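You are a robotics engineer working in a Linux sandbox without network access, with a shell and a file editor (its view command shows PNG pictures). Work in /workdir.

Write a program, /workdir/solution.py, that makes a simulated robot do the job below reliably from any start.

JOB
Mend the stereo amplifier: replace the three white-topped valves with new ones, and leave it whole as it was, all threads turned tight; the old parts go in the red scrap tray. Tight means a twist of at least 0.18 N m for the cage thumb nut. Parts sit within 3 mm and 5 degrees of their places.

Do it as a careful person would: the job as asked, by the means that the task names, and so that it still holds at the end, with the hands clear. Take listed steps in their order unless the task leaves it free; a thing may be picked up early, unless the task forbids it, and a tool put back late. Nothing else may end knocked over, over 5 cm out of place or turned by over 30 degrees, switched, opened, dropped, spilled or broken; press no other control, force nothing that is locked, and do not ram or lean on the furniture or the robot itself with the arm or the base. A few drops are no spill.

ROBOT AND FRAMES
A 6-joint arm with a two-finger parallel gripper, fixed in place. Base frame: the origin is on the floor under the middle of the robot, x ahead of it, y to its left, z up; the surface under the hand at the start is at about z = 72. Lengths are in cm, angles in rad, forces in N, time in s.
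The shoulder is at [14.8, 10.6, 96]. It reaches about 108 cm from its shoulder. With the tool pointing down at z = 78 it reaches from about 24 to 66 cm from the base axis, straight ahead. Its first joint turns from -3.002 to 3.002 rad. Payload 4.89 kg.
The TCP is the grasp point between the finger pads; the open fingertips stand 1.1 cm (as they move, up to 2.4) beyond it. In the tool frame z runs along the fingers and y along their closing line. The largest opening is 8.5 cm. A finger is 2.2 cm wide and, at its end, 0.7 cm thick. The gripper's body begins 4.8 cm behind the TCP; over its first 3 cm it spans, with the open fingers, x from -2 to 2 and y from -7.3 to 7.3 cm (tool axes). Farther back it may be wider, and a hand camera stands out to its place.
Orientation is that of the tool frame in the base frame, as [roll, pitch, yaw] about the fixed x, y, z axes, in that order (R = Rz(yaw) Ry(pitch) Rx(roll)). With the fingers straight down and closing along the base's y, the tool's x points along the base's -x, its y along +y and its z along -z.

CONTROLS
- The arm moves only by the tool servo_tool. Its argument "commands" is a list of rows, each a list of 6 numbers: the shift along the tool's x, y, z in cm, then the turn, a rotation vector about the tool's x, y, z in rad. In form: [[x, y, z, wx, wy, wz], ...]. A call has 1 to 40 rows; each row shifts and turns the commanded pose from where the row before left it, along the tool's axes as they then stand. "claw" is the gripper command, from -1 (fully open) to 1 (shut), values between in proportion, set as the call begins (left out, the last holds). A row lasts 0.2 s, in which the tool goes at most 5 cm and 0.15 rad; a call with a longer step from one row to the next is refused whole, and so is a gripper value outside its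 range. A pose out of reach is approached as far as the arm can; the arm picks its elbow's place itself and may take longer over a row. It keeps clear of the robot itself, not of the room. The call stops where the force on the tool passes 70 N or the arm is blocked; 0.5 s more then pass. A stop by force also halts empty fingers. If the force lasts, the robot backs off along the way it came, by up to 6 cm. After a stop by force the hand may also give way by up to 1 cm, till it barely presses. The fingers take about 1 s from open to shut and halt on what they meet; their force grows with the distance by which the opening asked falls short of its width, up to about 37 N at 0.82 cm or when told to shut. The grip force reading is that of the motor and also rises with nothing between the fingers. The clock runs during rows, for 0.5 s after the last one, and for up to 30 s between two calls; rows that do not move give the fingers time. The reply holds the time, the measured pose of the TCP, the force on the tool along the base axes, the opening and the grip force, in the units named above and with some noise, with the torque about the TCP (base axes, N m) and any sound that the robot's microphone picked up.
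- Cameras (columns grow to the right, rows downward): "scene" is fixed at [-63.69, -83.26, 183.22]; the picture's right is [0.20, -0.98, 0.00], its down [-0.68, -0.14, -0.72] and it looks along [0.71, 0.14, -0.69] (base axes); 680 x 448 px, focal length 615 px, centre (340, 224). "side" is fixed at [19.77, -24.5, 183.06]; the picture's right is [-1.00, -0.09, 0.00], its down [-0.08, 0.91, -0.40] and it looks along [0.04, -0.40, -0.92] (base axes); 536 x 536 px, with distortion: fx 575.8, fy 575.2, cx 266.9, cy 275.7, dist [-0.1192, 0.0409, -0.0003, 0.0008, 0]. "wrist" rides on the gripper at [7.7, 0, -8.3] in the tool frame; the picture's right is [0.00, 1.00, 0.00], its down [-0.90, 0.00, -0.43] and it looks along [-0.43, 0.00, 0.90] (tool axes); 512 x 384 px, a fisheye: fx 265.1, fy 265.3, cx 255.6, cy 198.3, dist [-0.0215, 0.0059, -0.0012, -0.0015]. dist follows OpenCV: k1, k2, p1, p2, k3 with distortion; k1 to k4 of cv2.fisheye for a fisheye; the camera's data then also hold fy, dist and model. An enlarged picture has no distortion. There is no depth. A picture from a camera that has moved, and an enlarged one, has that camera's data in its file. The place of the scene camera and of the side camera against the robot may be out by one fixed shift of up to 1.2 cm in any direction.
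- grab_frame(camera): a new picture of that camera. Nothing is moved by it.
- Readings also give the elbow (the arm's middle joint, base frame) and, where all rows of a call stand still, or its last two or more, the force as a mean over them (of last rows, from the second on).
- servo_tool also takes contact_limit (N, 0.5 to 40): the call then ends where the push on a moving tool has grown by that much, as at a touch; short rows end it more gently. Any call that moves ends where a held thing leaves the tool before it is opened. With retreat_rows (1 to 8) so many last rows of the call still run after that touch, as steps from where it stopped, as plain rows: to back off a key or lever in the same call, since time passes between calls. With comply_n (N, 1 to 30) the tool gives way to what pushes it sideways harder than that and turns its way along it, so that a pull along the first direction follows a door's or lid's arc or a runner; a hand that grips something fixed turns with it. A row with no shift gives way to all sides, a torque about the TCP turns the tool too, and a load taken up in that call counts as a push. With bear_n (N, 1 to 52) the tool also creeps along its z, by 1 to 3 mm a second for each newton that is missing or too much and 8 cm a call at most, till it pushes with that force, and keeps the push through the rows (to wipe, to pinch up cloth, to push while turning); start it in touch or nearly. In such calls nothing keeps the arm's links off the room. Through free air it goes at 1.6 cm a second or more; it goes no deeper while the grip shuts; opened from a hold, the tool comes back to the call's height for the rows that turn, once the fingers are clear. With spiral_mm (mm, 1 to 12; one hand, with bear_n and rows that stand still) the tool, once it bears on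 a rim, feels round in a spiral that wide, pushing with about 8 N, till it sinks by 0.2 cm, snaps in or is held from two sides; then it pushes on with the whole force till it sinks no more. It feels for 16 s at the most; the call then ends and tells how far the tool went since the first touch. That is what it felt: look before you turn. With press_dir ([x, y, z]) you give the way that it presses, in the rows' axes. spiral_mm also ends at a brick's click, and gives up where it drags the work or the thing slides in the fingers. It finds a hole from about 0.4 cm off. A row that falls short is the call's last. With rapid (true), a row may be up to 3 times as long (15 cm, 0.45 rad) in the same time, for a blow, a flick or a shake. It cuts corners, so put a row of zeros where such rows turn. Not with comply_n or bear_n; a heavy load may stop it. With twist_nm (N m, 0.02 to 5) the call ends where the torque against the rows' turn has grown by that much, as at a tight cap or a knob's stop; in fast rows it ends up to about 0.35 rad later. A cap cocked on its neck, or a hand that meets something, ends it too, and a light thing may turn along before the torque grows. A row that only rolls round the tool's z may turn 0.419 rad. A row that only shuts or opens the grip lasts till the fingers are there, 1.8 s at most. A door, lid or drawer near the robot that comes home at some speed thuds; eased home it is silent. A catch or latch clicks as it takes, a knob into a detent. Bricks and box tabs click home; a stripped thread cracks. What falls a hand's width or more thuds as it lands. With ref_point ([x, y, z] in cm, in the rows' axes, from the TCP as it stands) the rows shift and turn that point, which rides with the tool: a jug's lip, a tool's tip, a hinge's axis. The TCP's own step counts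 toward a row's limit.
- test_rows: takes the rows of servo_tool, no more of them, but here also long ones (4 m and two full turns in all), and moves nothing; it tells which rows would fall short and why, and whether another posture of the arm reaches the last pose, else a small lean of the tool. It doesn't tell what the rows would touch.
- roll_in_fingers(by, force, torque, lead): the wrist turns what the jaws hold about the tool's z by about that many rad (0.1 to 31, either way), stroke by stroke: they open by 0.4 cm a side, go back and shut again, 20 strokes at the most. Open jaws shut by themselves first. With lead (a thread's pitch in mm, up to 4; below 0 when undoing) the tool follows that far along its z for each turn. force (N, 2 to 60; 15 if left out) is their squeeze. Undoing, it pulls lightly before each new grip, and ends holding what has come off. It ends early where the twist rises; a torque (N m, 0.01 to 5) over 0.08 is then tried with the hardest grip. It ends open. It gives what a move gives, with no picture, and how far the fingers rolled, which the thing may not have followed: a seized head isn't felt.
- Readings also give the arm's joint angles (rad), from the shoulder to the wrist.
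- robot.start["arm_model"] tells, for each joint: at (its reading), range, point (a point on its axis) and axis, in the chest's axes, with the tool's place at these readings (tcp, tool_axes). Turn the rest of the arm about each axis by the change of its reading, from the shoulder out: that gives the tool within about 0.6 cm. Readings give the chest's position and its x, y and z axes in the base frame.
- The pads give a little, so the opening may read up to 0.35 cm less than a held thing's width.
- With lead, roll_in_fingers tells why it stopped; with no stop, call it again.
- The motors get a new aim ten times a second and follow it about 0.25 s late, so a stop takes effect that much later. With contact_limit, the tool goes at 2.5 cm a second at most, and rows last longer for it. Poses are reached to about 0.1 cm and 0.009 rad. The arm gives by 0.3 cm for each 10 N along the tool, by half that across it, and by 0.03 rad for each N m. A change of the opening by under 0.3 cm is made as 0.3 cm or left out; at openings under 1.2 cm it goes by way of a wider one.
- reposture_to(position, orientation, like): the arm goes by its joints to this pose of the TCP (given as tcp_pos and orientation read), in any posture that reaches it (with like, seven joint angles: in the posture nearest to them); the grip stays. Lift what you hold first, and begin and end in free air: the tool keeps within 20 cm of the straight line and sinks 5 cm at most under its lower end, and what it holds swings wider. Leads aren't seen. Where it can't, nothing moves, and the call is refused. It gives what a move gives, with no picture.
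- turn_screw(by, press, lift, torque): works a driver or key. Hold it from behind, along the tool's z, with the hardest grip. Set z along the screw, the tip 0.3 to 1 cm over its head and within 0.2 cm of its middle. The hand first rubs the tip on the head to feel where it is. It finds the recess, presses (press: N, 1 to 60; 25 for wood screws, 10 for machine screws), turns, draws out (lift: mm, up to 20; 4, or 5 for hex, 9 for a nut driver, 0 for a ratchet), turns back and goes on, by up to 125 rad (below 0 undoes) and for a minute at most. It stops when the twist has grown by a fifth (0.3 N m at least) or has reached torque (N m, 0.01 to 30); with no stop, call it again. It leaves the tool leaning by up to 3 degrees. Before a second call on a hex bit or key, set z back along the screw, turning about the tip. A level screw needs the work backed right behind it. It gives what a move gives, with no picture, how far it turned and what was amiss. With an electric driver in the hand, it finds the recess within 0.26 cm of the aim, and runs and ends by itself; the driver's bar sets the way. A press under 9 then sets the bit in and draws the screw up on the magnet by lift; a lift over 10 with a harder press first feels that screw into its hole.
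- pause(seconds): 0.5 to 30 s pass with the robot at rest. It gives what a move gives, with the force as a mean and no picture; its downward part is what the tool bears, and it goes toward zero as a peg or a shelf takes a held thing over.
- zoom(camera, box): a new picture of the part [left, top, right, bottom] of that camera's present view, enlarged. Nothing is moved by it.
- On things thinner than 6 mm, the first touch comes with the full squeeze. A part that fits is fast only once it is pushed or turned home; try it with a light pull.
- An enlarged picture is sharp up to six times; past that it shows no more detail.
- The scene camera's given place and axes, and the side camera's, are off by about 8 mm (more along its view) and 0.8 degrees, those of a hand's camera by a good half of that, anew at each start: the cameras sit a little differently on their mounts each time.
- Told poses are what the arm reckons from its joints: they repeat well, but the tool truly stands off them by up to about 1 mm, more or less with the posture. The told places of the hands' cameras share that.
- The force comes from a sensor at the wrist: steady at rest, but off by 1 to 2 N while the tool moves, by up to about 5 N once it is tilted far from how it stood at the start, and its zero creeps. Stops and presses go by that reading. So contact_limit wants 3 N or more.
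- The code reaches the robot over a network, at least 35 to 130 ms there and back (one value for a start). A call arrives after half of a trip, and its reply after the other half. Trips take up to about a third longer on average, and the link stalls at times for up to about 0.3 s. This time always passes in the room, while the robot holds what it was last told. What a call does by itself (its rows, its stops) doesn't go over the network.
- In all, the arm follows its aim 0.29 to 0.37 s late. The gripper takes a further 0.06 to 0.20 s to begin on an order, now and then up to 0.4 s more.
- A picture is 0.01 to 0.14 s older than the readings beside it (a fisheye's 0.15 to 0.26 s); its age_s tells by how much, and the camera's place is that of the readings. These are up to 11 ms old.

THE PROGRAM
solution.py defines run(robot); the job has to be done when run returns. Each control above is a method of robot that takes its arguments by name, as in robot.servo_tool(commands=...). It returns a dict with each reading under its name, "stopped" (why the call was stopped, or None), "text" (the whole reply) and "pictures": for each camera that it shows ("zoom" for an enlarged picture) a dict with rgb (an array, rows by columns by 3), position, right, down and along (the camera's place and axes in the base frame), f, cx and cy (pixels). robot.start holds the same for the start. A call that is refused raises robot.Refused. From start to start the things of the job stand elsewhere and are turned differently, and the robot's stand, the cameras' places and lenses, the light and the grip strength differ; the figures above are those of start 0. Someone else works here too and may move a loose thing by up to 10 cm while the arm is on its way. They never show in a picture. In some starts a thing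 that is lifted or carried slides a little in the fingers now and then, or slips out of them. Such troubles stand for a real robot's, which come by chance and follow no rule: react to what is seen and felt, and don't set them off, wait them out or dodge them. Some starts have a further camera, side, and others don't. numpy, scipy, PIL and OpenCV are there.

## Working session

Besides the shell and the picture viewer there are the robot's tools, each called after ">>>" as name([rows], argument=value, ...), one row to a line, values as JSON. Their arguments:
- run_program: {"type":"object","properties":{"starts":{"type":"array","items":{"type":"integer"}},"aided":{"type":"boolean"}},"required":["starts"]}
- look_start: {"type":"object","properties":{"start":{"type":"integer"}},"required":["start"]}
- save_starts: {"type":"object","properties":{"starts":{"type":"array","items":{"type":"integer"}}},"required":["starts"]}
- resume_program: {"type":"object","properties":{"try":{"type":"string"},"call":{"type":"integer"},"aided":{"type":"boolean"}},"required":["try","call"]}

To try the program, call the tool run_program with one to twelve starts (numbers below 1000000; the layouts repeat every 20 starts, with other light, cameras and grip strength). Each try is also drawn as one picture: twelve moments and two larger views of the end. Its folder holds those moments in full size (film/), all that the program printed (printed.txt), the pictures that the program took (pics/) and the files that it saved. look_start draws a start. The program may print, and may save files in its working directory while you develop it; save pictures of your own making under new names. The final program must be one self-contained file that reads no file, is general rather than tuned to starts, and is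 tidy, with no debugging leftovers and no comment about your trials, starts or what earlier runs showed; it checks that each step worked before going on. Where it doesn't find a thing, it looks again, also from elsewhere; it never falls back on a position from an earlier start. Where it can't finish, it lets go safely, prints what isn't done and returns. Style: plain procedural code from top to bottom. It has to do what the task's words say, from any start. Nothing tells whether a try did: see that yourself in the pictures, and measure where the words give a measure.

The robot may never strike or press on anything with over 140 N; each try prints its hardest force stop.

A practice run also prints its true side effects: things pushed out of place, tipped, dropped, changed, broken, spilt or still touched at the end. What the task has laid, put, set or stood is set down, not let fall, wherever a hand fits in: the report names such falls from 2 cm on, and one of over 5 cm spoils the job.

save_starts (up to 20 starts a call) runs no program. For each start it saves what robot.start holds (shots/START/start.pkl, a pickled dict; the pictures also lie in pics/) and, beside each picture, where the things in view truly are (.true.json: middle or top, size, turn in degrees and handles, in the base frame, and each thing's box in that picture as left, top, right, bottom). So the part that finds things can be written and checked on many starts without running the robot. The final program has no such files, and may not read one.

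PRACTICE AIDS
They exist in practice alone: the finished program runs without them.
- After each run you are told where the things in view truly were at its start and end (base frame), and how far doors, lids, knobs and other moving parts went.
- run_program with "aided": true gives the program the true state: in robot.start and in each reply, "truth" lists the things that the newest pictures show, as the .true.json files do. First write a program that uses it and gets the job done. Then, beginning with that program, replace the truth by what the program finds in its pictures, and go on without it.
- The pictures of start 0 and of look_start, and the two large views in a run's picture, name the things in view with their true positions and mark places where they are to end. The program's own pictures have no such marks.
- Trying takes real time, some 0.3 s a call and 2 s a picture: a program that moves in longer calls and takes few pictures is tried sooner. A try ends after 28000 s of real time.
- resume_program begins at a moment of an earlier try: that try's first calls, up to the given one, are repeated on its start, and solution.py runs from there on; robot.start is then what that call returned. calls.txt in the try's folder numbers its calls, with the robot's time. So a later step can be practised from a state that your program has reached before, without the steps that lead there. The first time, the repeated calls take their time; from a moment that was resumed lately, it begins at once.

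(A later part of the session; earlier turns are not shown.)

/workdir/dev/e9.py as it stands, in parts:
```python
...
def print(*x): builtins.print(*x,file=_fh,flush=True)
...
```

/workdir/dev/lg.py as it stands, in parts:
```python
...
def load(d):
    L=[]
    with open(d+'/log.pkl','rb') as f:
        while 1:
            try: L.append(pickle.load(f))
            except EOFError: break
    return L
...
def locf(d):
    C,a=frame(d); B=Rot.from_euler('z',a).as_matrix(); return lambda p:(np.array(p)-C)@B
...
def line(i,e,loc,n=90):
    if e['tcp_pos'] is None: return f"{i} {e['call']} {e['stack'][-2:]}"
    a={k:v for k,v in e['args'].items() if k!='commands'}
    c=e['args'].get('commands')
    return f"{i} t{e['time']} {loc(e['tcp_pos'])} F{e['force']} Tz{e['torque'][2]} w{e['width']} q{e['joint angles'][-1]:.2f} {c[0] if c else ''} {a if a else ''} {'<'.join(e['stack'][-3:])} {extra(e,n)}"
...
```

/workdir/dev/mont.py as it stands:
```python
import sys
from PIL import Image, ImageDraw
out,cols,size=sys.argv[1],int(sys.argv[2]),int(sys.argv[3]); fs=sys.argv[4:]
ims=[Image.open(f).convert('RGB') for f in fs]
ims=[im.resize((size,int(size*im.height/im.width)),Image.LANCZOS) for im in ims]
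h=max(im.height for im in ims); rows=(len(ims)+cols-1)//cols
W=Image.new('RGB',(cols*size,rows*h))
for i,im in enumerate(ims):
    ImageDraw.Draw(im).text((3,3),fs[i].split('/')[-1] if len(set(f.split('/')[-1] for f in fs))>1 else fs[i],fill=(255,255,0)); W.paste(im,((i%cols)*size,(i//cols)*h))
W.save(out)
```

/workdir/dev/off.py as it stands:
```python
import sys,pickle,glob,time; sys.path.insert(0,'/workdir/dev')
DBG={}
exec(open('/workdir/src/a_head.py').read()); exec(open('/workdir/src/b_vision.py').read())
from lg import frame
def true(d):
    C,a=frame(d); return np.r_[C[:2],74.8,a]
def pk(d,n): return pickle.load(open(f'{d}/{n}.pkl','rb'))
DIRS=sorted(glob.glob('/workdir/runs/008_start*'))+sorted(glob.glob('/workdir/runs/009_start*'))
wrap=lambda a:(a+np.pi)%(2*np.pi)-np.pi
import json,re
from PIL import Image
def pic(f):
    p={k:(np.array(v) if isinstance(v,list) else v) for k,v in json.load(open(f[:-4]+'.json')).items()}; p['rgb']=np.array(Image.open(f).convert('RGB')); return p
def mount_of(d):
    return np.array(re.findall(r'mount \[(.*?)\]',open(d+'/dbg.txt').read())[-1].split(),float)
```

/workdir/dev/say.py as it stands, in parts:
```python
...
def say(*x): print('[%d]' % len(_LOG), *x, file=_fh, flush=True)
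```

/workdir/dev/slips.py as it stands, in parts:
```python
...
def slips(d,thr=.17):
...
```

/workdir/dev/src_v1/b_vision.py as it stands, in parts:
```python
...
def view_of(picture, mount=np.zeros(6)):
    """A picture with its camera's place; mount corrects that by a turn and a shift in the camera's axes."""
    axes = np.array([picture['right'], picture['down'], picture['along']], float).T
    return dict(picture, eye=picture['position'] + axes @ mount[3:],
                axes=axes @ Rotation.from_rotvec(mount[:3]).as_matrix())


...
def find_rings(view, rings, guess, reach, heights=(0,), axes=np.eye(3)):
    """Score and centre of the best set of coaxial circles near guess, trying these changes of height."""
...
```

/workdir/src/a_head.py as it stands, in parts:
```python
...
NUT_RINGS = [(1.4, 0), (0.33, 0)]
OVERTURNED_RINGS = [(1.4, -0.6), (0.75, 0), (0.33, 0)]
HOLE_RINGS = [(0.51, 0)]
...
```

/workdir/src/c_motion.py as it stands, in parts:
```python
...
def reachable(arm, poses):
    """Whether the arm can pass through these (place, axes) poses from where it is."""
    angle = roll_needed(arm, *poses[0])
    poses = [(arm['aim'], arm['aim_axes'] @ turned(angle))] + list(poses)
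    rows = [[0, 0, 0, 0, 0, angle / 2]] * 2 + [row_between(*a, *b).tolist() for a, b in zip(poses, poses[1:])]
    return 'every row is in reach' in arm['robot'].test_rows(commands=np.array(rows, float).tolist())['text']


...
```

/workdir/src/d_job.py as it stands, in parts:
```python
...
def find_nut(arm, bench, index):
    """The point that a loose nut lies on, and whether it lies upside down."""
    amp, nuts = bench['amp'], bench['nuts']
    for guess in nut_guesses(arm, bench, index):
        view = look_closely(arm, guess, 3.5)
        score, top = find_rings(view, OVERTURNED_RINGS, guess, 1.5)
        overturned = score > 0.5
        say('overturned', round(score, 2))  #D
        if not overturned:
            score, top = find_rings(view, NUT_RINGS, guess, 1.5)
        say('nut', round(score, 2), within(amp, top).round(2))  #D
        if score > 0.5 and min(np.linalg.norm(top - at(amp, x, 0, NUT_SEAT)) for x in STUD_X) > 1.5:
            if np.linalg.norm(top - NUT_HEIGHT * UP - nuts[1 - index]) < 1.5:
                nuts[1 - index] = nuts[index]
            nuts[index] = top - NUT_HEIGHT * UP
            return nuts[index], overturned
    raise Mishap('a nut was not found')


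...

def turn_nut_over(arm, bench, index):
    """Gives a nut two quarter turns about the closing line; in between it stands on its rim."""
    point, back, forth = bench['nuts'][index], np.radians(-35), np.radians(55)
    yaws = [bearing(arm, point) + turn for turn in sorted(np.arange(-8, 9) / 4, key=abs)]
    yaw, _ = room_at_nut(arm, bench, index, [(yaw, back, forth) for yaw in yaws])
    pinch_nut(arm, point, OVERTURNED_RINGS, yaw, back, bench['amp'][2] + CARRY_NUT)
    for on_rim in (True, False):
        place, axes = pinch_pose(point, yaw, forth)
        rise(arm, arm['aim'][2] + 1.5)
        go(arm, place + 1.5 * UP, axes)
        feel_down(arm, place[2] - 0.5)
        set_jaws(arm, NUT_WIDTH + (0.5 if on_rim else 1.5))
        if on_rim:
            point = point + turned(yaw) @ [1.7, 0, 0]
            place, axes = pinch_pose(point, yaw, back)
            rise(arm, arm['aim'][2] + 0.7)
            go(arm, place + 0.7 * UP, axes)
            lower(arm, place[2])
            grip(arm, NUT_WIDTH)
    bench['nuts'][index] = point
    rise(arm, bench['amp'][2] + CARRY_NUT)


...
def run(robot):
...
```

```bash
cd /workdir && cat >> dev/off.py <<'E'
def logof(d):
    f=open(d+'/log.pkl','rb');L=[]
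    while True:
        try:L.append(pickle.load(f))
        except EOFError:return L
def shots(d):
    """(index, entry, file) for every picture the program took"""
    L=logof(d); z=[(i,e) for i,e in enumerate(L) if e['pics'] and i>0]
    fs=sorted(glob.glob(d+'/pics/*.png'),key=lambda f:int(f.split('/')[-1].split('_')[0]))
    fs=fs[len(fs)-len(z):]
    return [(i,e,f) for (i,e),f in zip(z,fs)]
E
python3 - <<'E'
import sys; sys.path.insert(0,'dev')
from off import *
import subprocess
fs=[]
for d in ['runs/020_start40','runs/020_start21','runs/020_start32','runs/020_start50','runs/019_start37','runs/018_start37']:
    s=[f for i,e,f in shots(d) if e['stack'][1].startswith('find_nut')]
    print(d,s)
    fs+=[s[0],s[-1]] if '019' not in d else s[1:]
subprocess.run(['python3','dev/mont.py','v/m.png','5','300']+fs)
E
```

```text
runs/020_start40 ['runs/020_start40/pics/431_zoom.png', 'runs/020_start40/pics/449_zoom.png', 'runs/020_start40/pics/466_zoom.png', 'runs/020_start40/pics/484_zoom.png', 'runs/020_start40/pics/502_zoom.png']
runs/020_start21 ['runs/020_start21/pics/430_zoom.png', 'runs/020_start21/pics/451_zoom.png', 'runs/020_start21/pics/537_zoom.png', 'runs/020_start21/pics/554_zoom.png', 'runs/020_start21/pics/571_zoom.png', 'runs/020_start21/pics/589_zoom.png', 'runs/020_start21/pics/606_zoom.png']
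runs/020_start32 ['runs/020_start32/pics/428_zoom.png', 'runs/020_start32/pics/450_zoom.png', 'runs/020_start32/pics/538_zoom.png', 'runs/020_start32/pics/556_zoom.png', 'runs/020_start32/pics/558_zoom.png', 'runs/020_start32/pics/560_zoom.png', 'runs/020_start32/pics/581_zoom.png', 'runs/020_start32/pics/592_zoom.png', 'runs/020_start32/pics/602_zoom.png', 'runs/020_start32/pics/612_zoom.png']
runs/020_start50 ['runs/020_start50/pics/433_zoom.png', 'runs/020_start50/pics/451_zoom.png', 'runs/020_start50/pics/469_zoom.png', 'runs/020_start50/pics/486_zoom.png', 'runs/020_start50/pics/507_zoom.png', 'runs/020_start50/pics/605_zoom.png', 'runs/020_start50/pics/623_zoom.png', 'runs/020_start50/pics/640_zoom.png', 'runs/020_start50/pics/658_zoom.png', 'runs/020_start50/pics/675_zoom.png']Traceback (most recent call last):
  File "<stdin>", line 6, in <module>
IndexError: list index out of range
```

View /workdir/v/m.png

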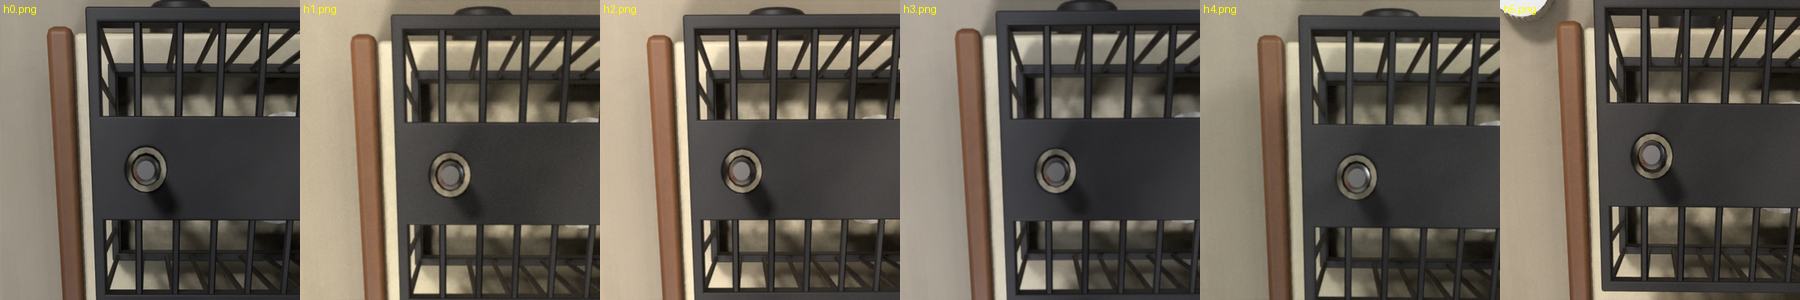

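```bash
cd /workdir && python3 - <<'E'
import sys; sys.path.insert(0,'dev')
from off import *
import subprocess
fs=[]
for d in ['runs/020_start40','runs/020_start21','runs/020_start32','runs/020_start50','runs/019_start37','runs/018_start37']:
    s=[f for i,e,f in shots(d) if len(e['stack'])>1 and e['stack'][1].startswith('find_nut')]
    print(d,len(s))
    fs+=[s[0],s[-1]] if '019' not in d else s[1:]
subprocess.run(['python3','dev/mont.py','v/m.png','5','300']+fs)
E
```

```text
runs/020_start40 5
runs/020_start21 7
runs/020_start32 10
runs/020_start50 10
runs/019_start37 4
runs/018_start37 6
```

View /workdir/v/m.png

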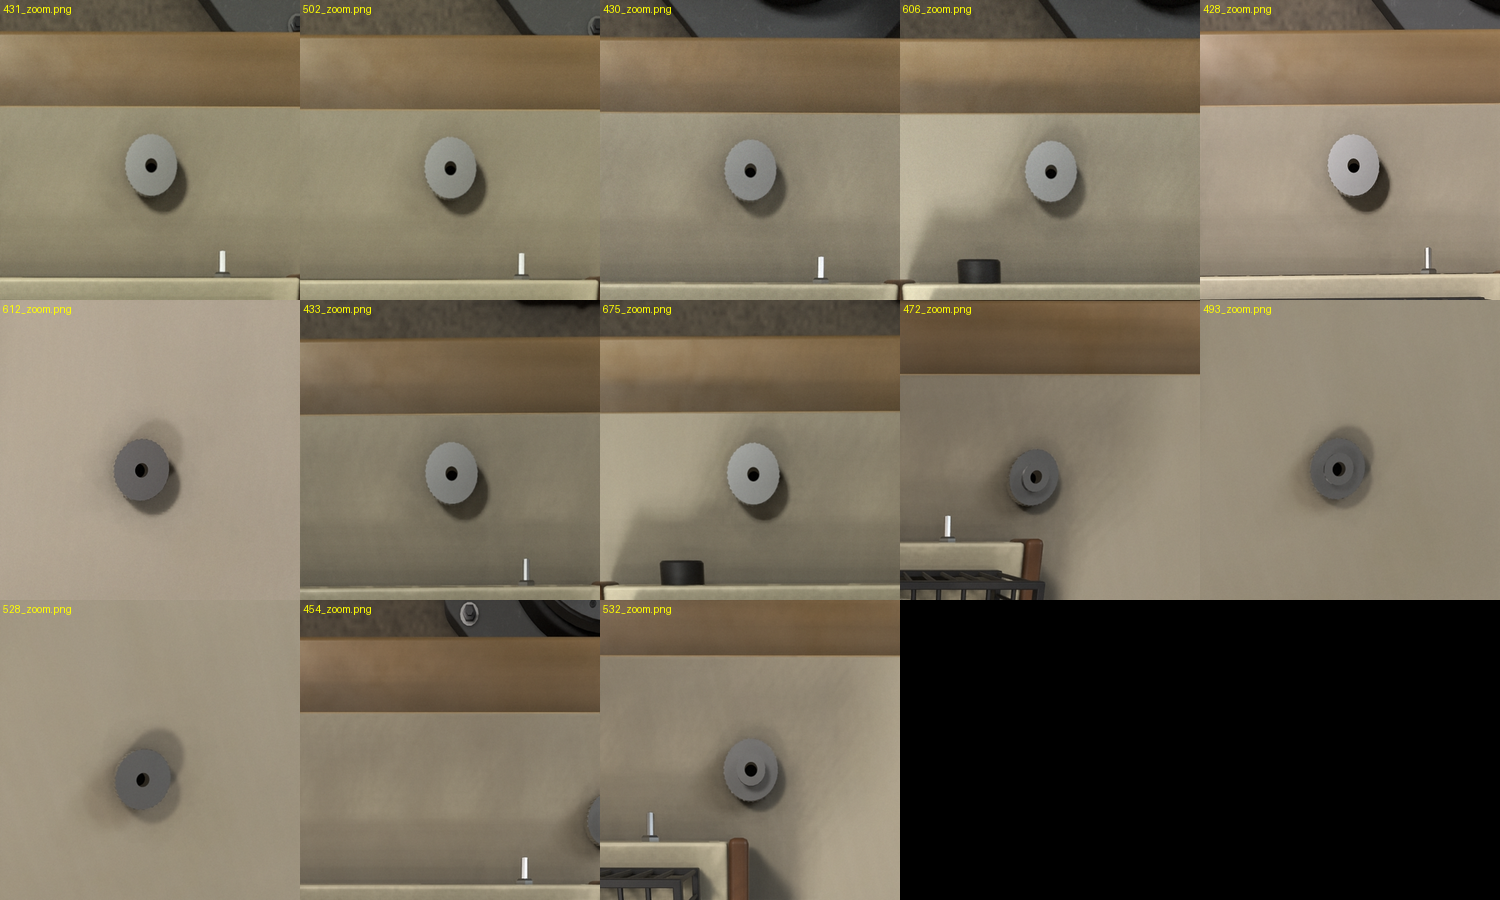

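```bash
cd /workdir && python3 - <<'E'
import sys; sys.path.insert(0,'dev')
from off import *
import subprocess
def ctr(view,z):
    a=view['axes'][:,2]; return view['eye']+a*(z-view['eye'][2])/a[2]
for d in sorted(glob.glob('runs/020_start*'))+['runs/019_start37','runs/018_start37']:
    m=mount_of(d if '020' in d else 'runs/016_start37')
    out=[]
    for i,e,f in shots(d):
        st=' '.join(e['stack'])
        if len(e['stack'])>1 and (e['stack'][1].startswith('find_nut') or 'pinch_nut' in e['stack'][2:3][0] if len(e['stack'])>2 else False):
            v=view_of(pic(f),m); p=v
            ray=v['axes']@np.array([(v['rgb'].shape[1]/2-v['cx'])/v['f'],(v['rgb'].shape[0]/2-v['cy'])/v['f'],1])
            g=v['eye']+ray*(76.2-v['eye'][2])/ray[2]
            s,c=find_rings(v,NUT_RINGS,g,1.5)
            so,co=find_rings(v,OVERTURNED_RINGS,g,1.5)
            sb,_=find_rings(v,OVERTURNED_RINGS[1:2],co,0.1)
            out.append('%s %.2f/%.2f/%.2f'%('F' if 'pinch' not in st else 'P',s,so,sb))
    print(d[-7:],'  '.join(out[:4]+out[-4:] if '020' in d else out))
E
```

```text
start21 F 0.87/0.53/0.00  P 0.78/0.38/0.00  F 0.73/0.45/0.00  P 0.86/0.37/0.00  F 0.89/0.53/0.00  P 0.84/0.34/0.00  F 0.89/0.52/0.00  P 0.85/0.34/0.00
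start22 F 0.87/0.51/0.00  P 0.80/0.38/0.00  F 0.73/0.45/0.00  P 0.86/0.36/0.00  F 0.89/0.52/0.00  P 0.86/0.32/0.00  F 0.89/0.53/0.00  P 0.84/0.33/0.00
start32 F 0.87/0.51/0.00  P 0.84/0.35/0.00  F 0.81/0.50/0.00  P 0.81/0.37/0.00  F 0.82/0.50/0.00  F 0.83/0.50/0.00  F 0.82/0.50/0.00  F 0.81/0.49/0.00
start39 F 0.86/0.54/0.00  P 0.81/0.34/0.04  F 0.88/0.54/0.00  P 0.78/0.34/0.03  F 0.90/0.55/0.00  P 0.87/0.33/0.00  F 0.89/0.55/0.00  P 0.87/0.33/0.00
start40 F 0.87/0.53/0.00  P 0.83/0.34/0.00  F 0.89/0.53/0.00  P 0.84/0.34/0.00  F 0.89/0.51/0.00  P 0.84/0.35/0.00  F 0.88/0.52/0.00  P 0.82/0.33/0.00
start41 F 0.86/0.51/0.00  P 0.79/0.33/0.02  F 0.85/0.51/0.00  P 0.80/0.34/0.00  F 0.86/0.52/0.00  P 0.80/0.34/0.00  F 0.85/0.53/0.00  P 0.81/0.34/0.00
start43 F 0.83/0.51/0.00  P 0.77/0.37/0.00  F 0.75/0.45/0.00  P 0.78/0.35/0.00  F 0.86/0.51/0.00  P 0.75/0.29/0.00  F 0.86/0.51/0.00  P 0.76/0.29/0.00
start44 F 0.85/0.50/0.00  P 0.80/0.35/0.04  F 0.86/0.50/0.00  P 0.82/0.29/0.00  F 0.86/0.50/0.00  P 0.82/0.29/0.00  F 0.86/0.49/0.00  P 0.83/0.29/0.00
start46 F 0.89/0.53/0.00  P 0.78/0.34/0.00  F 0.89/0.53/0.00  P 0.79/0.34/0.00  F 0.88/0.53/0.00  P 0.77/0.33/0.00  F 0.89/0.54/0.00  P 0.77/0.35/0.00
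start49 F 0.88/0.50/0.00  P 0.80/0.33/0.00  F 0.86/0.51/0.00  P 0.80/0.34/0.00  F 0.86/0.51/0.00  P 0.80/0.33/0.00  F 0.88/0.52/0.00  P 0.80/0.34/0.00
start50 F 0.88/0.53/0.00  P 0.80/0.34/0.00  F 0.88/0.53/0.00  P 0.81/0.33/0.00  F 0.89/0.54/0.00  P 0.86/0.30/-0.02  F 0.89/0.54/0.00  P 0.87/0.29/0.00
start53 F 0.87/0.53/0.00  P 0.79/0.34/0.00  F 0.87/0.53/0.00  P 0.78/0.33/0.00  F 0.90/0.53/0.00  P 0.75/0.31/0.00  F 0.90/0.53/0.00  P 0.74/0.31/0.00
start37 F 0.00/0.00/0.00  F 0.71/0.69/0.43  P 0.48/0.61/0.55  F 0.71/0.67/0.55  P 0.47/0.66/0.69  F 0.74/0.42/0.00  P 0.80/0.37/0.00
start37 F 0.00/0.00/0.00  F 0.44/0.48/0.44  F 0.82/0.70/0.42  F 0.83/0.70/0.42  F 0.83/0.70/0.42  F 0.82/0.69/0.42
```

```bash
cd /workdir && python3 - <<'E'
import re
p='src/d_job.py'; s=open(p).read()
old=s[s.index("        score, top = find_rings(view, OVERTURNED_RINGS, guess, 1.5)"):s.index("        say('nut', round(score, 2)")]
new='''        score, top = find_rings(view, OVERTURNED_RINGS, guess, 1.5)
        overturned = find_rings(view, BOSS_RINGS, top, 0.1)[0] > 0.25
        say('overturned', overturned)  #D
        if not overturned:
            score, top = find_rings(view, NUT_RINGS, guess, 1.5)
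'''
s=s.replace(old,new); open(p,'w').write(s)
p='src/a_head.py'; s=open(p).read()
s=s.replace("OVERTURNED_RINGS = [(1.4, -0.6), (0.75, 0), (0.33, 0)]","BOSS_RINGS = [(0.75, 0)]\nOVERTURNED_RINGS = [(1.4, -0.6), *BOSS_RINGS, (0.33, 0)]")
open(p,'w').write(s)
E
grep -n -B3 -A22 "MISHAP a part slipped" runs/020_start22/dbg.txt | cut -c1-170; grep -B3 -A10 "MISHAP a part slipped" runs/020_start43/dbg.txt | cut -c1-170;  grep -A32 "STEP fit_cage" runs/020_start43/dbg.txt | cut -c1-170 | head -50; cat dev/lg.py dev/track.py
```

```text
28-[52] rings (1.4, 0) 0.87 [ 0.01 -0.01  0.  ] [np.float64(1.41)]
29-[93] STEP remove_nut (1,) 169.9
30-[97] rings (1.4, 0) 0.87 [ 0.01 -0.02  0.  ] [np.float64(1.406)]
31:[130] MISHAP a part slipped out of the fingers stopped in row 8: the held thing left the tool; the commanded pose is now the measured one
32-[133] STEP remove_nut (1,) 260.1
33-[138] rings (1.4, 0) 0.53 [ 0.27 -0.28  0.  ] [np.float64(1.473)]
34-[172] STEP remove_cage () 351.9
35-[175] rings (0.51, 0) 0.89 [ 0.01 -0.02  0.  ] [np.float64(0.509)]
36-[177] rings (0.51, 0) 0.88 [ 0.   -0.02  0.  ] [np.float64(0.509)]
37-[191] STEP find_worn_valves () 398.4
38-[193] white -6.9 0.26
39-[195] white -2.3 0.24
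40-[197] white 2.3 -0.96
41-[199] white 6.9 0.24
42-[199] STEP scrap_valve (-6.9,) 406.1
43-[201] white -6.9 0.26
44-[210] lean 57.00000000000001 1
45-[215] tray 0.62 0.0
46-[217] lay touch 0.26
47-[223] STEP scrap_valve (-2.3,) 458.4
48-[226] white -2.3 0.23
49-[236] lean 57.00000000000001 1
50-[241] tray 0.9 0.0
51-[243] lay touch 0.17
52-[249] STEP scrap_valve (6.9,) 512.8
53-[252] white 6.9 0.23
[136] STEP remove_cage () 266.5
[139] rings (0.51, 0) 0.9 [-0.    0.01  0.  ] [np.float64(0.507)]
[141] rings (0.51, 0) 0.88 [0.01 0.01 0.  ] [np.float64(0.509)]
[149] MISHAP a part slipped out of the fingers stopped in row 11: the held thing left the tool; the commanded pose is now the measured one
[152] STEP remove_cage () 296.9
[155] rings (0.51, 0) 0.84 [0.03 0.11 0.  ] [np.float64(0.509)]
[157] rings (0.51, 0) 0.85 [-0.01  0.14  0.  ] [np.float64(0.507)]
[171] STEP find_worn_valves () 341.3
[173] white -6.9 0.18
[175] white -2.3 0.17
[177] white 2.3 -0.95
[179] white 6.9 0.18
[179] STEP scrap_valve (-6.9,) 349.0
[181] white -6.9 0.22
[360] STEP fit_cage () 705.4
[364] rings (0.51, 0) 0.88 [-0.02  0.04  0.  ] [np.float64(0.509)]
[366] rings (0.51, 0) 0.82 [-0.04  0.04  0.  ] [np.float64(0.514)]
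[373] rings (0.51, 0) 0.75 [-0.02 -0.02  0.  ] [np.float64(0.527)]
[381] cage touch 1.47
[382] spiral None False
[383] MISHAP the cage does not go over the studs stopped in row 3: the force on the tool changed by as much as was asked; the commanded pose now lies on the row's line, a
[387] MISHAP something is in the way of the hand stopped in row 9: the force on the tool changed by as much as was asked; the commanded pose now lies on the row's line, a
[390] STEP fit_cage () 794.8
[393] rings (0.51, 0) 0.89 [0.26 0.06 0.  ] [np.float64(0.507)]
[395] rings (0.51, 0) 0.84 [0.17 0.09 0.  ] [np.float64(0.51)]
[402] rings (0.51, 0) 0.74 [-0.01 -0.02  0.  ] [np.float64(0.526)]
[410] cage touch 0.01
[416] cage top -0.01
[417] STEP fit_nut (0,) 866.4
[422] rings (1.4, 0) 0.36 [ 0.61 -0.83  0.  ] [np.float64(1.408)]
[426] overturned 0.5
[426] nut 0.5 [ -5.54 -10.     1.4 ]
[427] room -1.57 [0.]
[432] rings (1.4, -0.6) 0.36 [0.02 0.02 0.  ] [np.float64(1.415), np.float64(0.783), np.float64(0.333)]
[447] overturned 0.45
[447] nut 0.74 [-29.07  -5.     1.4 ]
[448] room -1.57 [0.]
[453] rings (1.4, 0) 0.78 [ 0.01 -0.02  0.  ] [np.float64(1.402), np.float64(0.333)]
[456] rings (1.4, 0) 0.78 [0.02 0.05 0.  ] [np.float64(1.408), np.float64(0.335)]
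[456] nut in hand [0.02 0.   2.5 ]
[460] nut touch -0.04
[461] spiral stopped in row 3: it sank and bears again, or is held from two sides; the commanded pose is now the measured one False
[469] stroke False 31.2 0.03
[474] stroke False 25.5 0.05
[479] stroke False 19.8 0.06
[484] stroke False 14.1 0.06
[489] stroke False 8.4 0.03
[494] stroke False 2.69 0.03
[499] stroke True -0.32 -0.18
[512] tighten 0.02 [0.2, 0.23, 0.22, 0.17, 0.16, 0.07, 0.07, -0.17, 0.02]
[513] stroke True -0.86 -0.34
[527] tighten -0.03 [0.14, 0.31, 0.34, 0.3, 0.31, 0.18, 0.22, 0.2, 0.15, 0.12]
[529] STEP fit_nut (1,) 1071.8
[534] rings (1.4, 0) 0.36 [ 0.86 -0.52  0.  ] [np.float64(1.406)]
[538] overturned 0.51
import pickle, json, sys, numpy as np
from scipy.spatial.transform import Rotation as Rot
np.set_printoptions(precision=2,suppress=True,linewidth=220)
KNOWN=('time','tcp_pos','orientation','force','torque','width','finger_force','joint angles','elbow','joints allow','chest','mean force')
def load(d):
    L=[]
    with open(d+'/log.pkl','rb') as f:
        while 1:
            try: L.append(pickle.load(f))
            except EOFError: break
    return L
import glob
def frame(d):
    s=int(d.split('start')[-1].strip('/'))%20
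    T=[t for f in glob.glob(f'/workdir/shots/{s}/pics/*.true.json') for t in json.load(open(f))['things']]
    cage=[t for t in T if t['name']=='valve cage'][0]
    return np.array([*(np.round(np.array(cage['centre'][:2])/.70711)*.70711),0]),np.radians(cage['yaw'])
def locf(d):
    C,a=frame(d); B=Rot.from_euler('z',a).as_matrix(); return lambda p:(np.array(p)-C)@B
def extra(e,n=90): return ' | '.join(l[:n] for l in (e['text'] or '').split('\n') if l and not l.startswith(KNOWN))
def line(i,e,loc,n=90):
    if e['tcp_pos'] is None: return f"{i} {e['call']} {e['stack'][-2:]}"
    a={k:v for k,v in e['args'].items() if k!='commands'}
    c=e['args'].get('commands')
    return f"{i} t{e['time']} {loc(e['tcp_pos'])} F{e['force']} Tz{e['torque'][2]} w{e['width']} q{e['joint angles'][-1]:.2f} {c[0] if c else ''} {a if a else ''} {'<'.join(e['stack'][-3:])} {extra(e,n)}"
if __name__=='__main__':
    d=sys.argv[1]; L=load(d); loc=locf(d)
    a,b=int(sys.argv[2]),int(sys.argv[3])
    for i in range(a,min(b,len(L))):
        print(line(i,L[i],loc))
        if len(sys.argv)>4:
            for t in L[i].get('truth',[]):
                if sys.argv[4] in t['name']: print('      ',t['name'],loc(t.get('centre',t.get('top'))),t.get('yaw'),t.get('tilt'))
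import sys; sys.path.insert(0,'/workdir/dev')
from lg import *
d=sys.argv[1]; word=sys.argv[2]; L=load(d); loc=locf(d); prev=None
a,b=(int(sys.argv[3]),int(sys.argv[4])) if len(sys.argv)>3 else (0,9999)
for i,e in enumerate(L):
    if e.get('truth') is None or not a<=i<b: continue
    cur=sorted([(tuple(loc(t['centre']).round(1).tolist()),t.get('tilt')) for t in e['truth'] if word in t['name']])
    if prev is None or len(cur)!=len(prev) or any(np.linalg.norm(np.subtract(x[0],y[0]))>.5 or abs(x[1]-y[1])>3 for x,y in zip(cur,prev)):
        print(i,e['time'],loc(e['tcp_pos']) if e['tcp_pos'] else '',e['width'],'<'.join(s.split(':')[0] for s in e['stack'][-3:-1]),cur,extra(e,40)); prev=cur
```

```bash
cd /workdir && python3 dev/track.py runs/020_start22 nut 120 175 | cut -c1-230; echo; python3 dev/lg.py runs/020_start22 124 143 | cut -c1-200; echo;  python3 dev/track.py runs/020_start43 cage 140 170 | cut -c1-260; python3 dev/track.py runs/020_start43 "valve cage" 370 392 | cut -c1-230; python3 dev/lg.py runs/020_start43 374 388 | cut -c1-200
```

```text
120 233.9 [10.82  0.01 92.42] 2.72 unscrew<remove_nut [((-5.6, -9.9, 75.5), 0), ((10.8, -0.0, 91.0), 0)] 
128 253.4 [10.88 -0.04 93.26] 2.75 unscrew<remove_nut [((-5.6, -9.9, 75.5), 0), ((10.8, -0.0, 92.0), 0)] 
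129 255.5 [10.86 -0.02 95.96] 0.0 unscrew<remove_nut [((-5.6, -9.9, 75.5), 0), ((10.8, -0.0, 91.2), 0)] stopped in row 8: the held thing left th
162 331.8 [10.89  0.02 93.28] 2.75 unscrew<remove_nut [((-5.6, -9.9, 75.5), 0), ((10.8, -0.0, 91.9), 0)] 
163 334.5 [10.89  0.01 96.56] 2.75 unscrew<remove_nut [((-5.6, -9.9, 75.5), 0), ((10.8, -0.0, 95.2), 0)] 
164 335.9 [10.89 -0.   97.34] 2.75 set_down<remove_nut [((-5.6, -9.9, 75.5), 0), ((10.8, -0.0, 96.0), 0)] 
166 339.6 [ 5.59 -9.97 97.32] 2.75 set_down<remove_nut [((-5.6, -9.9, 75.5), 0), ((5.5, -9.8, 95.9), 0)] 
167 341.6 [ 5.54 -9.96 81.32] 2.75 set_down<remove_nut [((-5.6, -9.9, 75.5), 0), ((5.5, -9.8, 80.0), 0)] 
168 344.1 [ 5.48 -9.97 78.51] 2.75 set_down<remove_nut [((-5.6, -9.9, 75.5), 0), ((5.5, -9.8, 77.2), 0)] 
169 348.2 [ 5.51 -9.95 77.19] 2.75 set_down<remove_nut [((-5.6, -9.9, 75.5), 0), ((5.5, -9.8, 75.8), 0)] stopped in row 17: the force on the tool

124 t241.9 [10.84 -0.01 92.49] F[-0.2, 0.2, 0.0] Tz0.01 w3.81 q-2.84 1 {'claw': 0.11764705882352944} unscrew:827<remove_nut:837<persist:1154 
125 t245.6 [10.88 -0.01 92.42] F[-0.8, 0.3, 0.3] Tz0.0 w3.81 q2.85 15  unscrew:828<remove_nut:837<persist:1154 
126 t247.0 [10.85 -0.   92.44] F[0.6, 0.7, 0.6] Tz0.0 w2.75 q2.85 1 {'claw': 1} unscrew:829<remove_nut:837<persist:1154 
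127 t250.7 [10.89 -0.02 92.49] F[-0.5, 0.0, 0.6] Tz0.01 w2.75 q-2.85 15  unscrew:824<remove_nut:837<persist:1154 
128 t253.4 [10.88 -0.04 93.26] F[-0.3, -0.1, -0.8] Tz0.01 w2.75 q-2.84 10 {'contact_limit': 6} unscrew:825<remove_nut:837<persist:1154 
129 t255.5 [10.86 -0.02 95.96] F[-0.8, 0.0, -0.4] Tz0.01 w0.0 q-2.84 11 {'contact_limit': 8} unscrew:825<remove_nut:837<persist:1154 stopped in row 8: the held thing left the tool; the commanded pose 
130 t256.8 [10.87 -0.01 95.97] F[-0.6, 0.2, -0.5] Tz0.01 w1.5 q-2.84 1 {'claw': 0.6470588235294117} set_jaws:432<let_go:674<persist:1152 
131 t258.2 [10.89 -0.   99.33] F[-0.1, -0.3, -0.1] Tz0.01 w1.5 q-2.84 3  rise:377<let_go:675<persist:1152 
132 t260.1 [  0.06   0.01 107.01] F[-0.3, -0.2, -0.1] Tz-0.01 w1.5 q-2.73 6  go:350<let_go:677<persist:1152 
133 t261.6 [  0.05   0.01 107.02] F[-0.2, -0.1, 0.0] Tz0.0 w4.28 q-2.73 1 {'claw': 0.0} grip_nut_on_stud:801<remove_nut:836<persist:1154 
134 t263.6 [  0.05  -0.   107.02] F[-0.4, 0.6, 0.3] Tz0.02 w4.28 q-0.68 6  grip_nut_on_stud:802<remove_nut:836<persist:1154 
135 t265.5 [10.87 -0.   97.32] F[-0.9, 0.4, 0.5] Tz0.0 w4.28 q-0.80 6  grip_nut_on_stud:802<remove_nut:836<persist:1154 
136 t266.9 [10.91  0.03 96.36] F[-0.8, 0.6, 0.3] Tz0.01 w4.28 q-0.80 3  grip_nut_on_stud:802<remove_nut:836<persist:1154 
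137 zoom ['remove_nut:836', 'persist:1154']
138 t269.7 [10.91  0.03 96.37] F[0.3, 0.4, 0.4] Tz0.01 w4.28 q2.85 10  grip_nut_on_stud:805<remove_nut:836<persist:1154 
139 t272.9 [10.89 -0.01 92.43] F[0.1, 0.2, 0.5] Tz0.02 w4.28 q2.85 12 {'contact_limit': 6} grip_nut_on_stud:806<remove_nut:836<persist:1154 
140 t274.2 [10.83  0.05 92.43] F[2.5, 0.6, 0.9] Tz0.04 w2.72 q2.85 1 {'claw': 1} grip_nut_on_stud:808<remove_nut:836<persist:1154 
141 t278.0 [10.89 -0.01 92.56] F[0.1, -0.3, -1.7] Tz-0.08 w2.75 q-2.85 15  unscrew:824<remove_nut:837<persist:1154 
142 t279.3 [10.9   0.01 92.59] F[-0.5, -0.1, 0.1] Tz0.02 w3.71 q-2.85 1 {'claw': 0.11764705882352944} unscrew:827<remove_nut:837<persist:1154 

140 None  None take_cage<remove_cage [((-5.5, -10.0, 75.5), 0), ((-0.0, 0.0, 86.4), 0), ((5.4, -10.1, 75.5), 0)] 4.70 times; it has an f, cx and cy of it
164 327.8 [ -0.14  -0.11 106.98] 1.37 take_cage<remove_cage [((-5.5, -10.0, 75.5), 0), ((-0.2, -0.1, 100.8), 0), ((5.4, -10.1, 75.5), 0)] 
165 330.5 [-29.06  -5.05 106.92] 1.37 set_down<remove_cage [((-29.0, -5.0, 100.8), 0), ((-5.5, -10.0, 75.5), 0), ((5.4, -10.1, 75.5), 0)] 
166 332.4 [-29.06  -5.05  91.38] 1.37 set_down<remove_cage [((-29.0, -5.0, 84.9), 0), ((-5.5, -10.0, 75.5), 0), ((5.4, -10.1, 75.5), 0)] 
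167 334.9 [-29.01  -4.98  88.57] 1.37 set_down<remove_cage [((-28.9, -5.0, 82.1), 0), ((-5.5, -10.0, 75.5), 0), ((5.4, -10.1, 75.5), 0)] 
168 337.9 [-29.03  -5.06  87.69] 1.37 set_down<remove_cage [((-29.0, -5.0, 81.2), 0), ((-5.5, -10.0, 75.5), 0), ((5.4, -10.1, 75.5), 0)] stopped in row 12: the force on the tool
370 728.8 [-29.1   -5.02  91.34] 4.44 take_cage<fit_cage [((-29.0, -5.0, 81.2), 0)] 
375 743.6 [-29.13  -5.08 107.01] 1.41 take_cage<fit_cage [((-29.1, -5.1, 99.3), 0)] 
377 748.8 [ -0.11   0.01 106.99] 1.41 go<fit_cage [((-0.1, -0.0, 99.3), 0)] 
378 755.5 [-0.18  0.03 95.8 ] 1.41 lower<fit_cage [((-0.2, 0.0, 88.1), 0)] 
380 761.5 [ 0.03  0.01 94.08] 1.41 feel_down<fit_cage [((0.1, -0.0, 86.4), 0)] stopped in row 21: the force on the tool
383 782.0 [ -0.22  -0.23 106.97] 1.41 set_down<let_go [((-0.2, -0.3, 99.4), 0)] 
384 784.7 [-29.01  -4.55 107.13] 1.41 set_down<let_go [((-29.1, -4.6, 99.2), 1)] 
385 786.6 [-29.19  -4.91  91.48] 1.41 set_down<let_go [((-29.2, -5.0, 83.6), 1)] 
386 789.1 [-29.21  -4.89  89.14] 1.41 set_down<let_go [((-29.1, -4.9, 81.2), 0)] stopped in row 9: the force on the tool 
374 t734.9 [-29.07  -5.05  87.38] F[0.1, 0.8, 0.8] Tz0.05 w1.37 q1.36 1 {'claw': 1} take_cage:956<fit_cage:972<persist:1154 
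375 t743.6 [-29.13  -5.08 107.01] F[0.8, 0.4, -2.1] Tz-0.02 w1.41 q1.36 40 {'contact_limit': 10} take_cage:958<fit_cage:972<persist:1154 
376 t744.7 [-29.13  -5.08 106.99] F[0.7, 0.1, -2.0] Tz-0.02 w1.41 q1.36 2 {'contact_limit': 10} take_cage:958<fit_cage:972<persist:1154 
377 t748.8 [ -0.11   0.01 106.99] F[0.3, 0.2, -1.8] Tz-0.01 w1.41 q0.90 17  go:350<fit_cage:975<persist:1154 
378 t755.5 [-0.18  0.03 95.8 ] F[0.4, 0.0, -1.7] Tz0.02 w1.41 q0.90 30 {'contact_limit': 6} lower:415<fit_cage:977<persist:1154 
379 t756.8 [-0.03  0.02 95.83] F[0.5, 0.3, -1.4] Tz0.03 w1.41 q0.90 3  bring_over:452<fit_cage:978<persist:1154 
380 t761.5 [ 0.03  0.01 94.08] F[0.4, 0.5, -2.1] Tz0.01 w1.41 q0.90 40 {'contact_limit': 4} feel_down:421<fit_cage:979<persist:1154 stopped in row 21: the force on the tool changed by as much as was a
381 t778.8 [-0.31 -0.15 93.95] F[2.4, -1.7, 6.9] Tz0.57 w1.41 q0.92 3 {'bear_n': 10, 'spiral_mm': 8} feel_in:426<fit_cage:982<persist:1154 the tool went since the first touch: [0.13, 0.35, -0.15]
382 t780.1 [-0.31 -0.12 93.95] F[1.5, -2.1, -1.0] Tz0.25 w1.41 q0.92 23 {'contact_limit': 4} feel_down:421<fit_cage:983<persist:1154 stopped in row 3: the force on the tool changed by as much as was a
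383 t782.0 [ -0.22  -0.23 106.97] F[-0.2, -0.2, -2.1] Tz-0.01 w1.41 q0.94 6  set_down:661<let_go:673<persist:1152 
384 t784.7 [-29.01  -4.55 107.13] F[0.6, -0.3, -1.4] Tz-0.01 w1.41 q1.37 10  set_down:661<let_go:673<persist:1152 
385 t786.6 [-29.19  -4.91  91.48] F[0.8, 0.1, -1.8] Tz0.03 w1.41 q1.36 6  set_down:661<let_go:673<persist:1152 
386 t789.1 [-29.21  -4.89  89.14] F[0.4, 0.5, -1.8] Tz0.0 w1.41 q1.36 10 {'contact_limit': 6} set_down:663<let_go:673<persist:1152 stopped in row 9: the force on the tool changed by as much as was ask
387 t790.4 [-29.21  -4.89  89.15] F[0.4, 0.3, 1.1] Tz-0.01 w2.96 q1.36 1 {'claw': 0.31529411764705884} set_jaws:432<let_go:674<persist:1152 
```

```bash
cd /workdir && python3 - <<'E'
import sys; sys.path.insert(0,'dev')
from lg import *
L=load('runs/020_start32')
n=0
for i,e in enumerate(L):
    if e['call']=='test_rows' and any('turn_nut' in s for s in e['stack']):
        print(i,e['args'],e['text'][:420].replace('\n',' | ')); n+=1
        if n>7: break
E
```

```text
(no output)
```

```bash
cd /workdir && cat dev/slips.py; python3 - <<'E' 2>&1 | cut -c1-170 | awk '{print}' | grep -v "^$" | head -70
import sys,glob; sys.path.insert(0,'dev')
from lg import *
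from slips import slips
for d in sorted(glob.glob('runs/01[0-6]_start*')):
    try:
        slips(d,.22)
    except Exception as e: print(d,e)
E
grep -l "left the tool" runs/*/dbg.txt; grep -c "left the tool" runs/*/log.pkl | grep -v ":0"
```

```text
import sys; sys.path.insert(0,'dev')
from lg import *
def slips(d,thr=.17):
    L=load(d); loc=locf(d); last=None
    for i,e in enumerate(L):
        if e['tcp_pos'] is None or 'truth' not in e: continue
        if e['finger_force']<15 or e['width']<.5: last=None; continue
        R=Rot.from_euler('xyz',e['orientation']).as_matrix(); p=np.array(e['tcp_pos'])
        c=[(R.T@(np.array(t['centre'])-p),t) for t in e['truth'] if 'centre' in t and ('valve' in t['name'] or 'nut' in t['name']) and (('cage'==t['name'][-4:])==(e['width']<2))]
        c=[q for q in c if np.hypot(*q[0][:2])<2.2 and abs(q[0][2])<9]
        if not c: continue
        r,t=min(c,key=lambda q:np.hypot(*q[0][:2]))
        if last is not None and np.linalg.norm(r-last)>thr: print(d[-7:],i,e['time'],t['name'],last,'->',r,'tilt',t['tilt'],'yaw',t['yaw'],e['stack'][-2:],e['force'][2],e['width'])
        last=r
if __name__=='__main__':
    for d in sys.argv[1:]: slips(d)
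runs/012_start0 [Errno 2] No such file or directory: 'runs/012_start0/log.pkl'
start13 324 630.4 valve cage [-0.01 -0.01  6.74] -> [0.04 0.01 7.4 ] tilt 0 yaw -135.0 ['fit_cage:872', 'persist:1027'] -2.1 1.4
_start4 329 654.6 valve cage [-0.09 -0.01  6.8 ] -> [-0.1  -0.01  7.11] tilt 0 yaw -135.0 ['fit_cage:872', 'persist:1027'] -2.3 1.41
_start6 319 603.6 valve cage [0.05 0.   6.91] -> [0.03 0.05 7.14] tilt 0 yaw -135.0 ['fit_cage:869', 'persist:1027'] -3.6 1.41
_start0 10 679.6 cage thumb nut [0.13 0.11 1.66] -> [-0.13 -0.02  1.65] tilt 0 yaw 129.0 ['servo:315', 'roll:358'] -2.7 2.8
_start0 57 771.6 cage thumb nut [0.03 0.06 1.73] -> [ 0.19 -0.1   0.99] tilt 0 yaw -28.0 [] 9.3 2.76
start23 267 598.0 mirror-topped valve [ 0.01 -0.04  2.59] -> [-0.02  0.    0.43] tilt 0 yaw -127.0 ['fit_valve:1002', 'persist:1020'] -0.2 3.01
start25 327 760.0 mirror-topped valve [-0.05  0.03  2.55] -> [-0.28  0.04  0.42] tilt 0 yaw -120.0 ['fit_valve:1002', 'persist:1020'] 2.3 3.0
start25 356 860.0 mirror-topped valve [-0.08  0.05  2.57] -> [-0.05  0.05  1.33] tilt 0 yaw -131.0 ['fit_valve:1002', 'persist:1020'] 0.1 3.07
start25 385 957.3 mirror-topped valve [-0.12  0.07  2.56] -> [-0.08 -0.03  1.25] tilt 0 yaw -131.0 ['fit_valve:1002', 'persist:1020'] 1.4 3.07
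start28 300 668.3 mirror-topped valve [ 0.01 -0.05  2.57] -> [ 0.03 -0.04  2.06] tilt 0 yaw -133.0 ['fit_valve:1002', 'persist:1020'] -1.3 3.07
start35 248 566.6 mirror-topped valve [-0.1  -0.02  2.46] -> [-0.01  0.04  1.02] tilt 0 yaw -42.0 ['fit_valve:1002', 'persist:1020'] 4.9 3.07
start35 303 742.4 mirror-topped valve [ 0.06 -0.01  2.43] -> [ 0.02 -0.04  2.16] tilt 2 yaw -41.0 ['fit_valve:1002', 'persist:1020'] 3.2 3.07
start37 301 597.1 mirror-topped valve [ 0.06 -0.02  2.56] -> [ 0.09 -0.    0.96] tilt 0 yaw -132.0 ['fit_valve:1002', 'persist:1020'] -2.2 3.07
start38 138 289.9 valve cage [0.05 0.02 6.22] -> [0.11 0.07 6.9 ] tilt 0 yaw -135.0 ['remove_cage:851', 'persist:1020'] -2.2 1.4
start38 408 898.0 cage thumb nut [-0.04  0.    1.74] -> [-0.01 -0.02  1.52] tilt 0 yaw -122.0 ['fit_nut:796', 'persist:1020'] 6.0 2.68
runs/009_start13/dbg.txt
runs/009_start6/dbg.txt
runs/013_start13/dbg.txt
runs/020_start22/dbg.txt
runs/020_start43/dbg.txt
runs/009_start13/log.pkl:2
runs/009_start6/log.pkl:2
runs/013_start13/log.pkl:2
runs/020_start22/log.pkl:2
runs/020_start43/log.pkl:2
```

```bash
cd /workdir && python3 - <<'E' 2>&1 | cut -c1-220
import sys,glob; sys.path.insert(0,'dev')
from lg import *
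for d in ['runs/009_start13','runs/009_start6','runs/013_start13','runs/020_start43']:
    L=load(d); loc=locf(d)
    for i,e in enumerate(L):
        if e['stopped'] and 'left the tool' in e['stopped']:
            print(d); print(line(i-1,L[i-1],loc,40)); print(line(i,e,loc,60))
n=0;tot=0
for d in sorted(glob.glob('runs/0*_start*')):
    try: L=load(d)
    except: continue
    k=sum(1 for a,b in zip(L,L[1:]) if b['call']=='servo_tool' and b['args'].get('claw')==1 and 2.95<(b['width'] or 0)<3.2)
    tot+=k
print('valve grips',tot)
E
```

```text
runs/009_start13
324 t540.6 [-10.83  -0.01  93.73] F[-0.1, 1.4, 5.0] Tz-0.01 w0.0 q-2.85 1  servo:17<screw:156 
325 t542.2 [-10.79  -0.04  93.73] F[0.6, -0.7, 0.9] Tz0.0 w0.0 q-1.98 15 {'twist_nm': 0.12} servo:17<spin:42<screw:157 stopped in row 3: the held thing left the tool; the commande
runs/009_start6
489 t894.6 [10.81  0.11 93.58] F[0.3, 0.3, 1.8] Tz-0.04 w3.81 q-2.85 15  servo:17<spin:42<screw:159 heard: thud | stops so far: 2, the hardest at 87 N
490 t896.4 [10.87  0.18 93.93] F[0.1, 0.4, 1.6] Tz0.0 w0.0 q-2.85 1 {'claw': 1} servo:17<grip:78<screw:159 stops so far: 2, the hardest at 87 N | stopped in row 1: the held thing left the tool; the commande
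runs/013_start13
78 t144.2 [-10.84  -0.02  96.22] F[0.2, -0.1, -1.4] Tz-0.01 w2.81 q-2.85 9 {'contact_limit': 8} rise:373<remove_nut:685<persist:1027 
79 t145.5 [-10.84  -0.03  97.28] F[0.2, -0.6, -0.4] Tz-0.01 w0.0 q-2.85 3  set_down:632<remove_nut:689<persist:1027 stopped in row 3: the held thing left the tool; the commande
runs/020_start43
147 t290.1 [-0.12  0.01 92.47] F[0.5, 1.0, -0.2] Tz0.04 w1.37 q0.91 1 {'claw': 1} take_cage:956<remove_cage:967<persist:1154 
148 t292.8 [-0.14  0.05 97.94] F[1.3, 0.8, 0.2] Tz-0.03 w0.0 q0.91 31 {'contact_limit': 10} take_cage:958<remove_cage:967<persist:1154 stopped in row 11: the held thing left the tool; the command
valve grips 211
```

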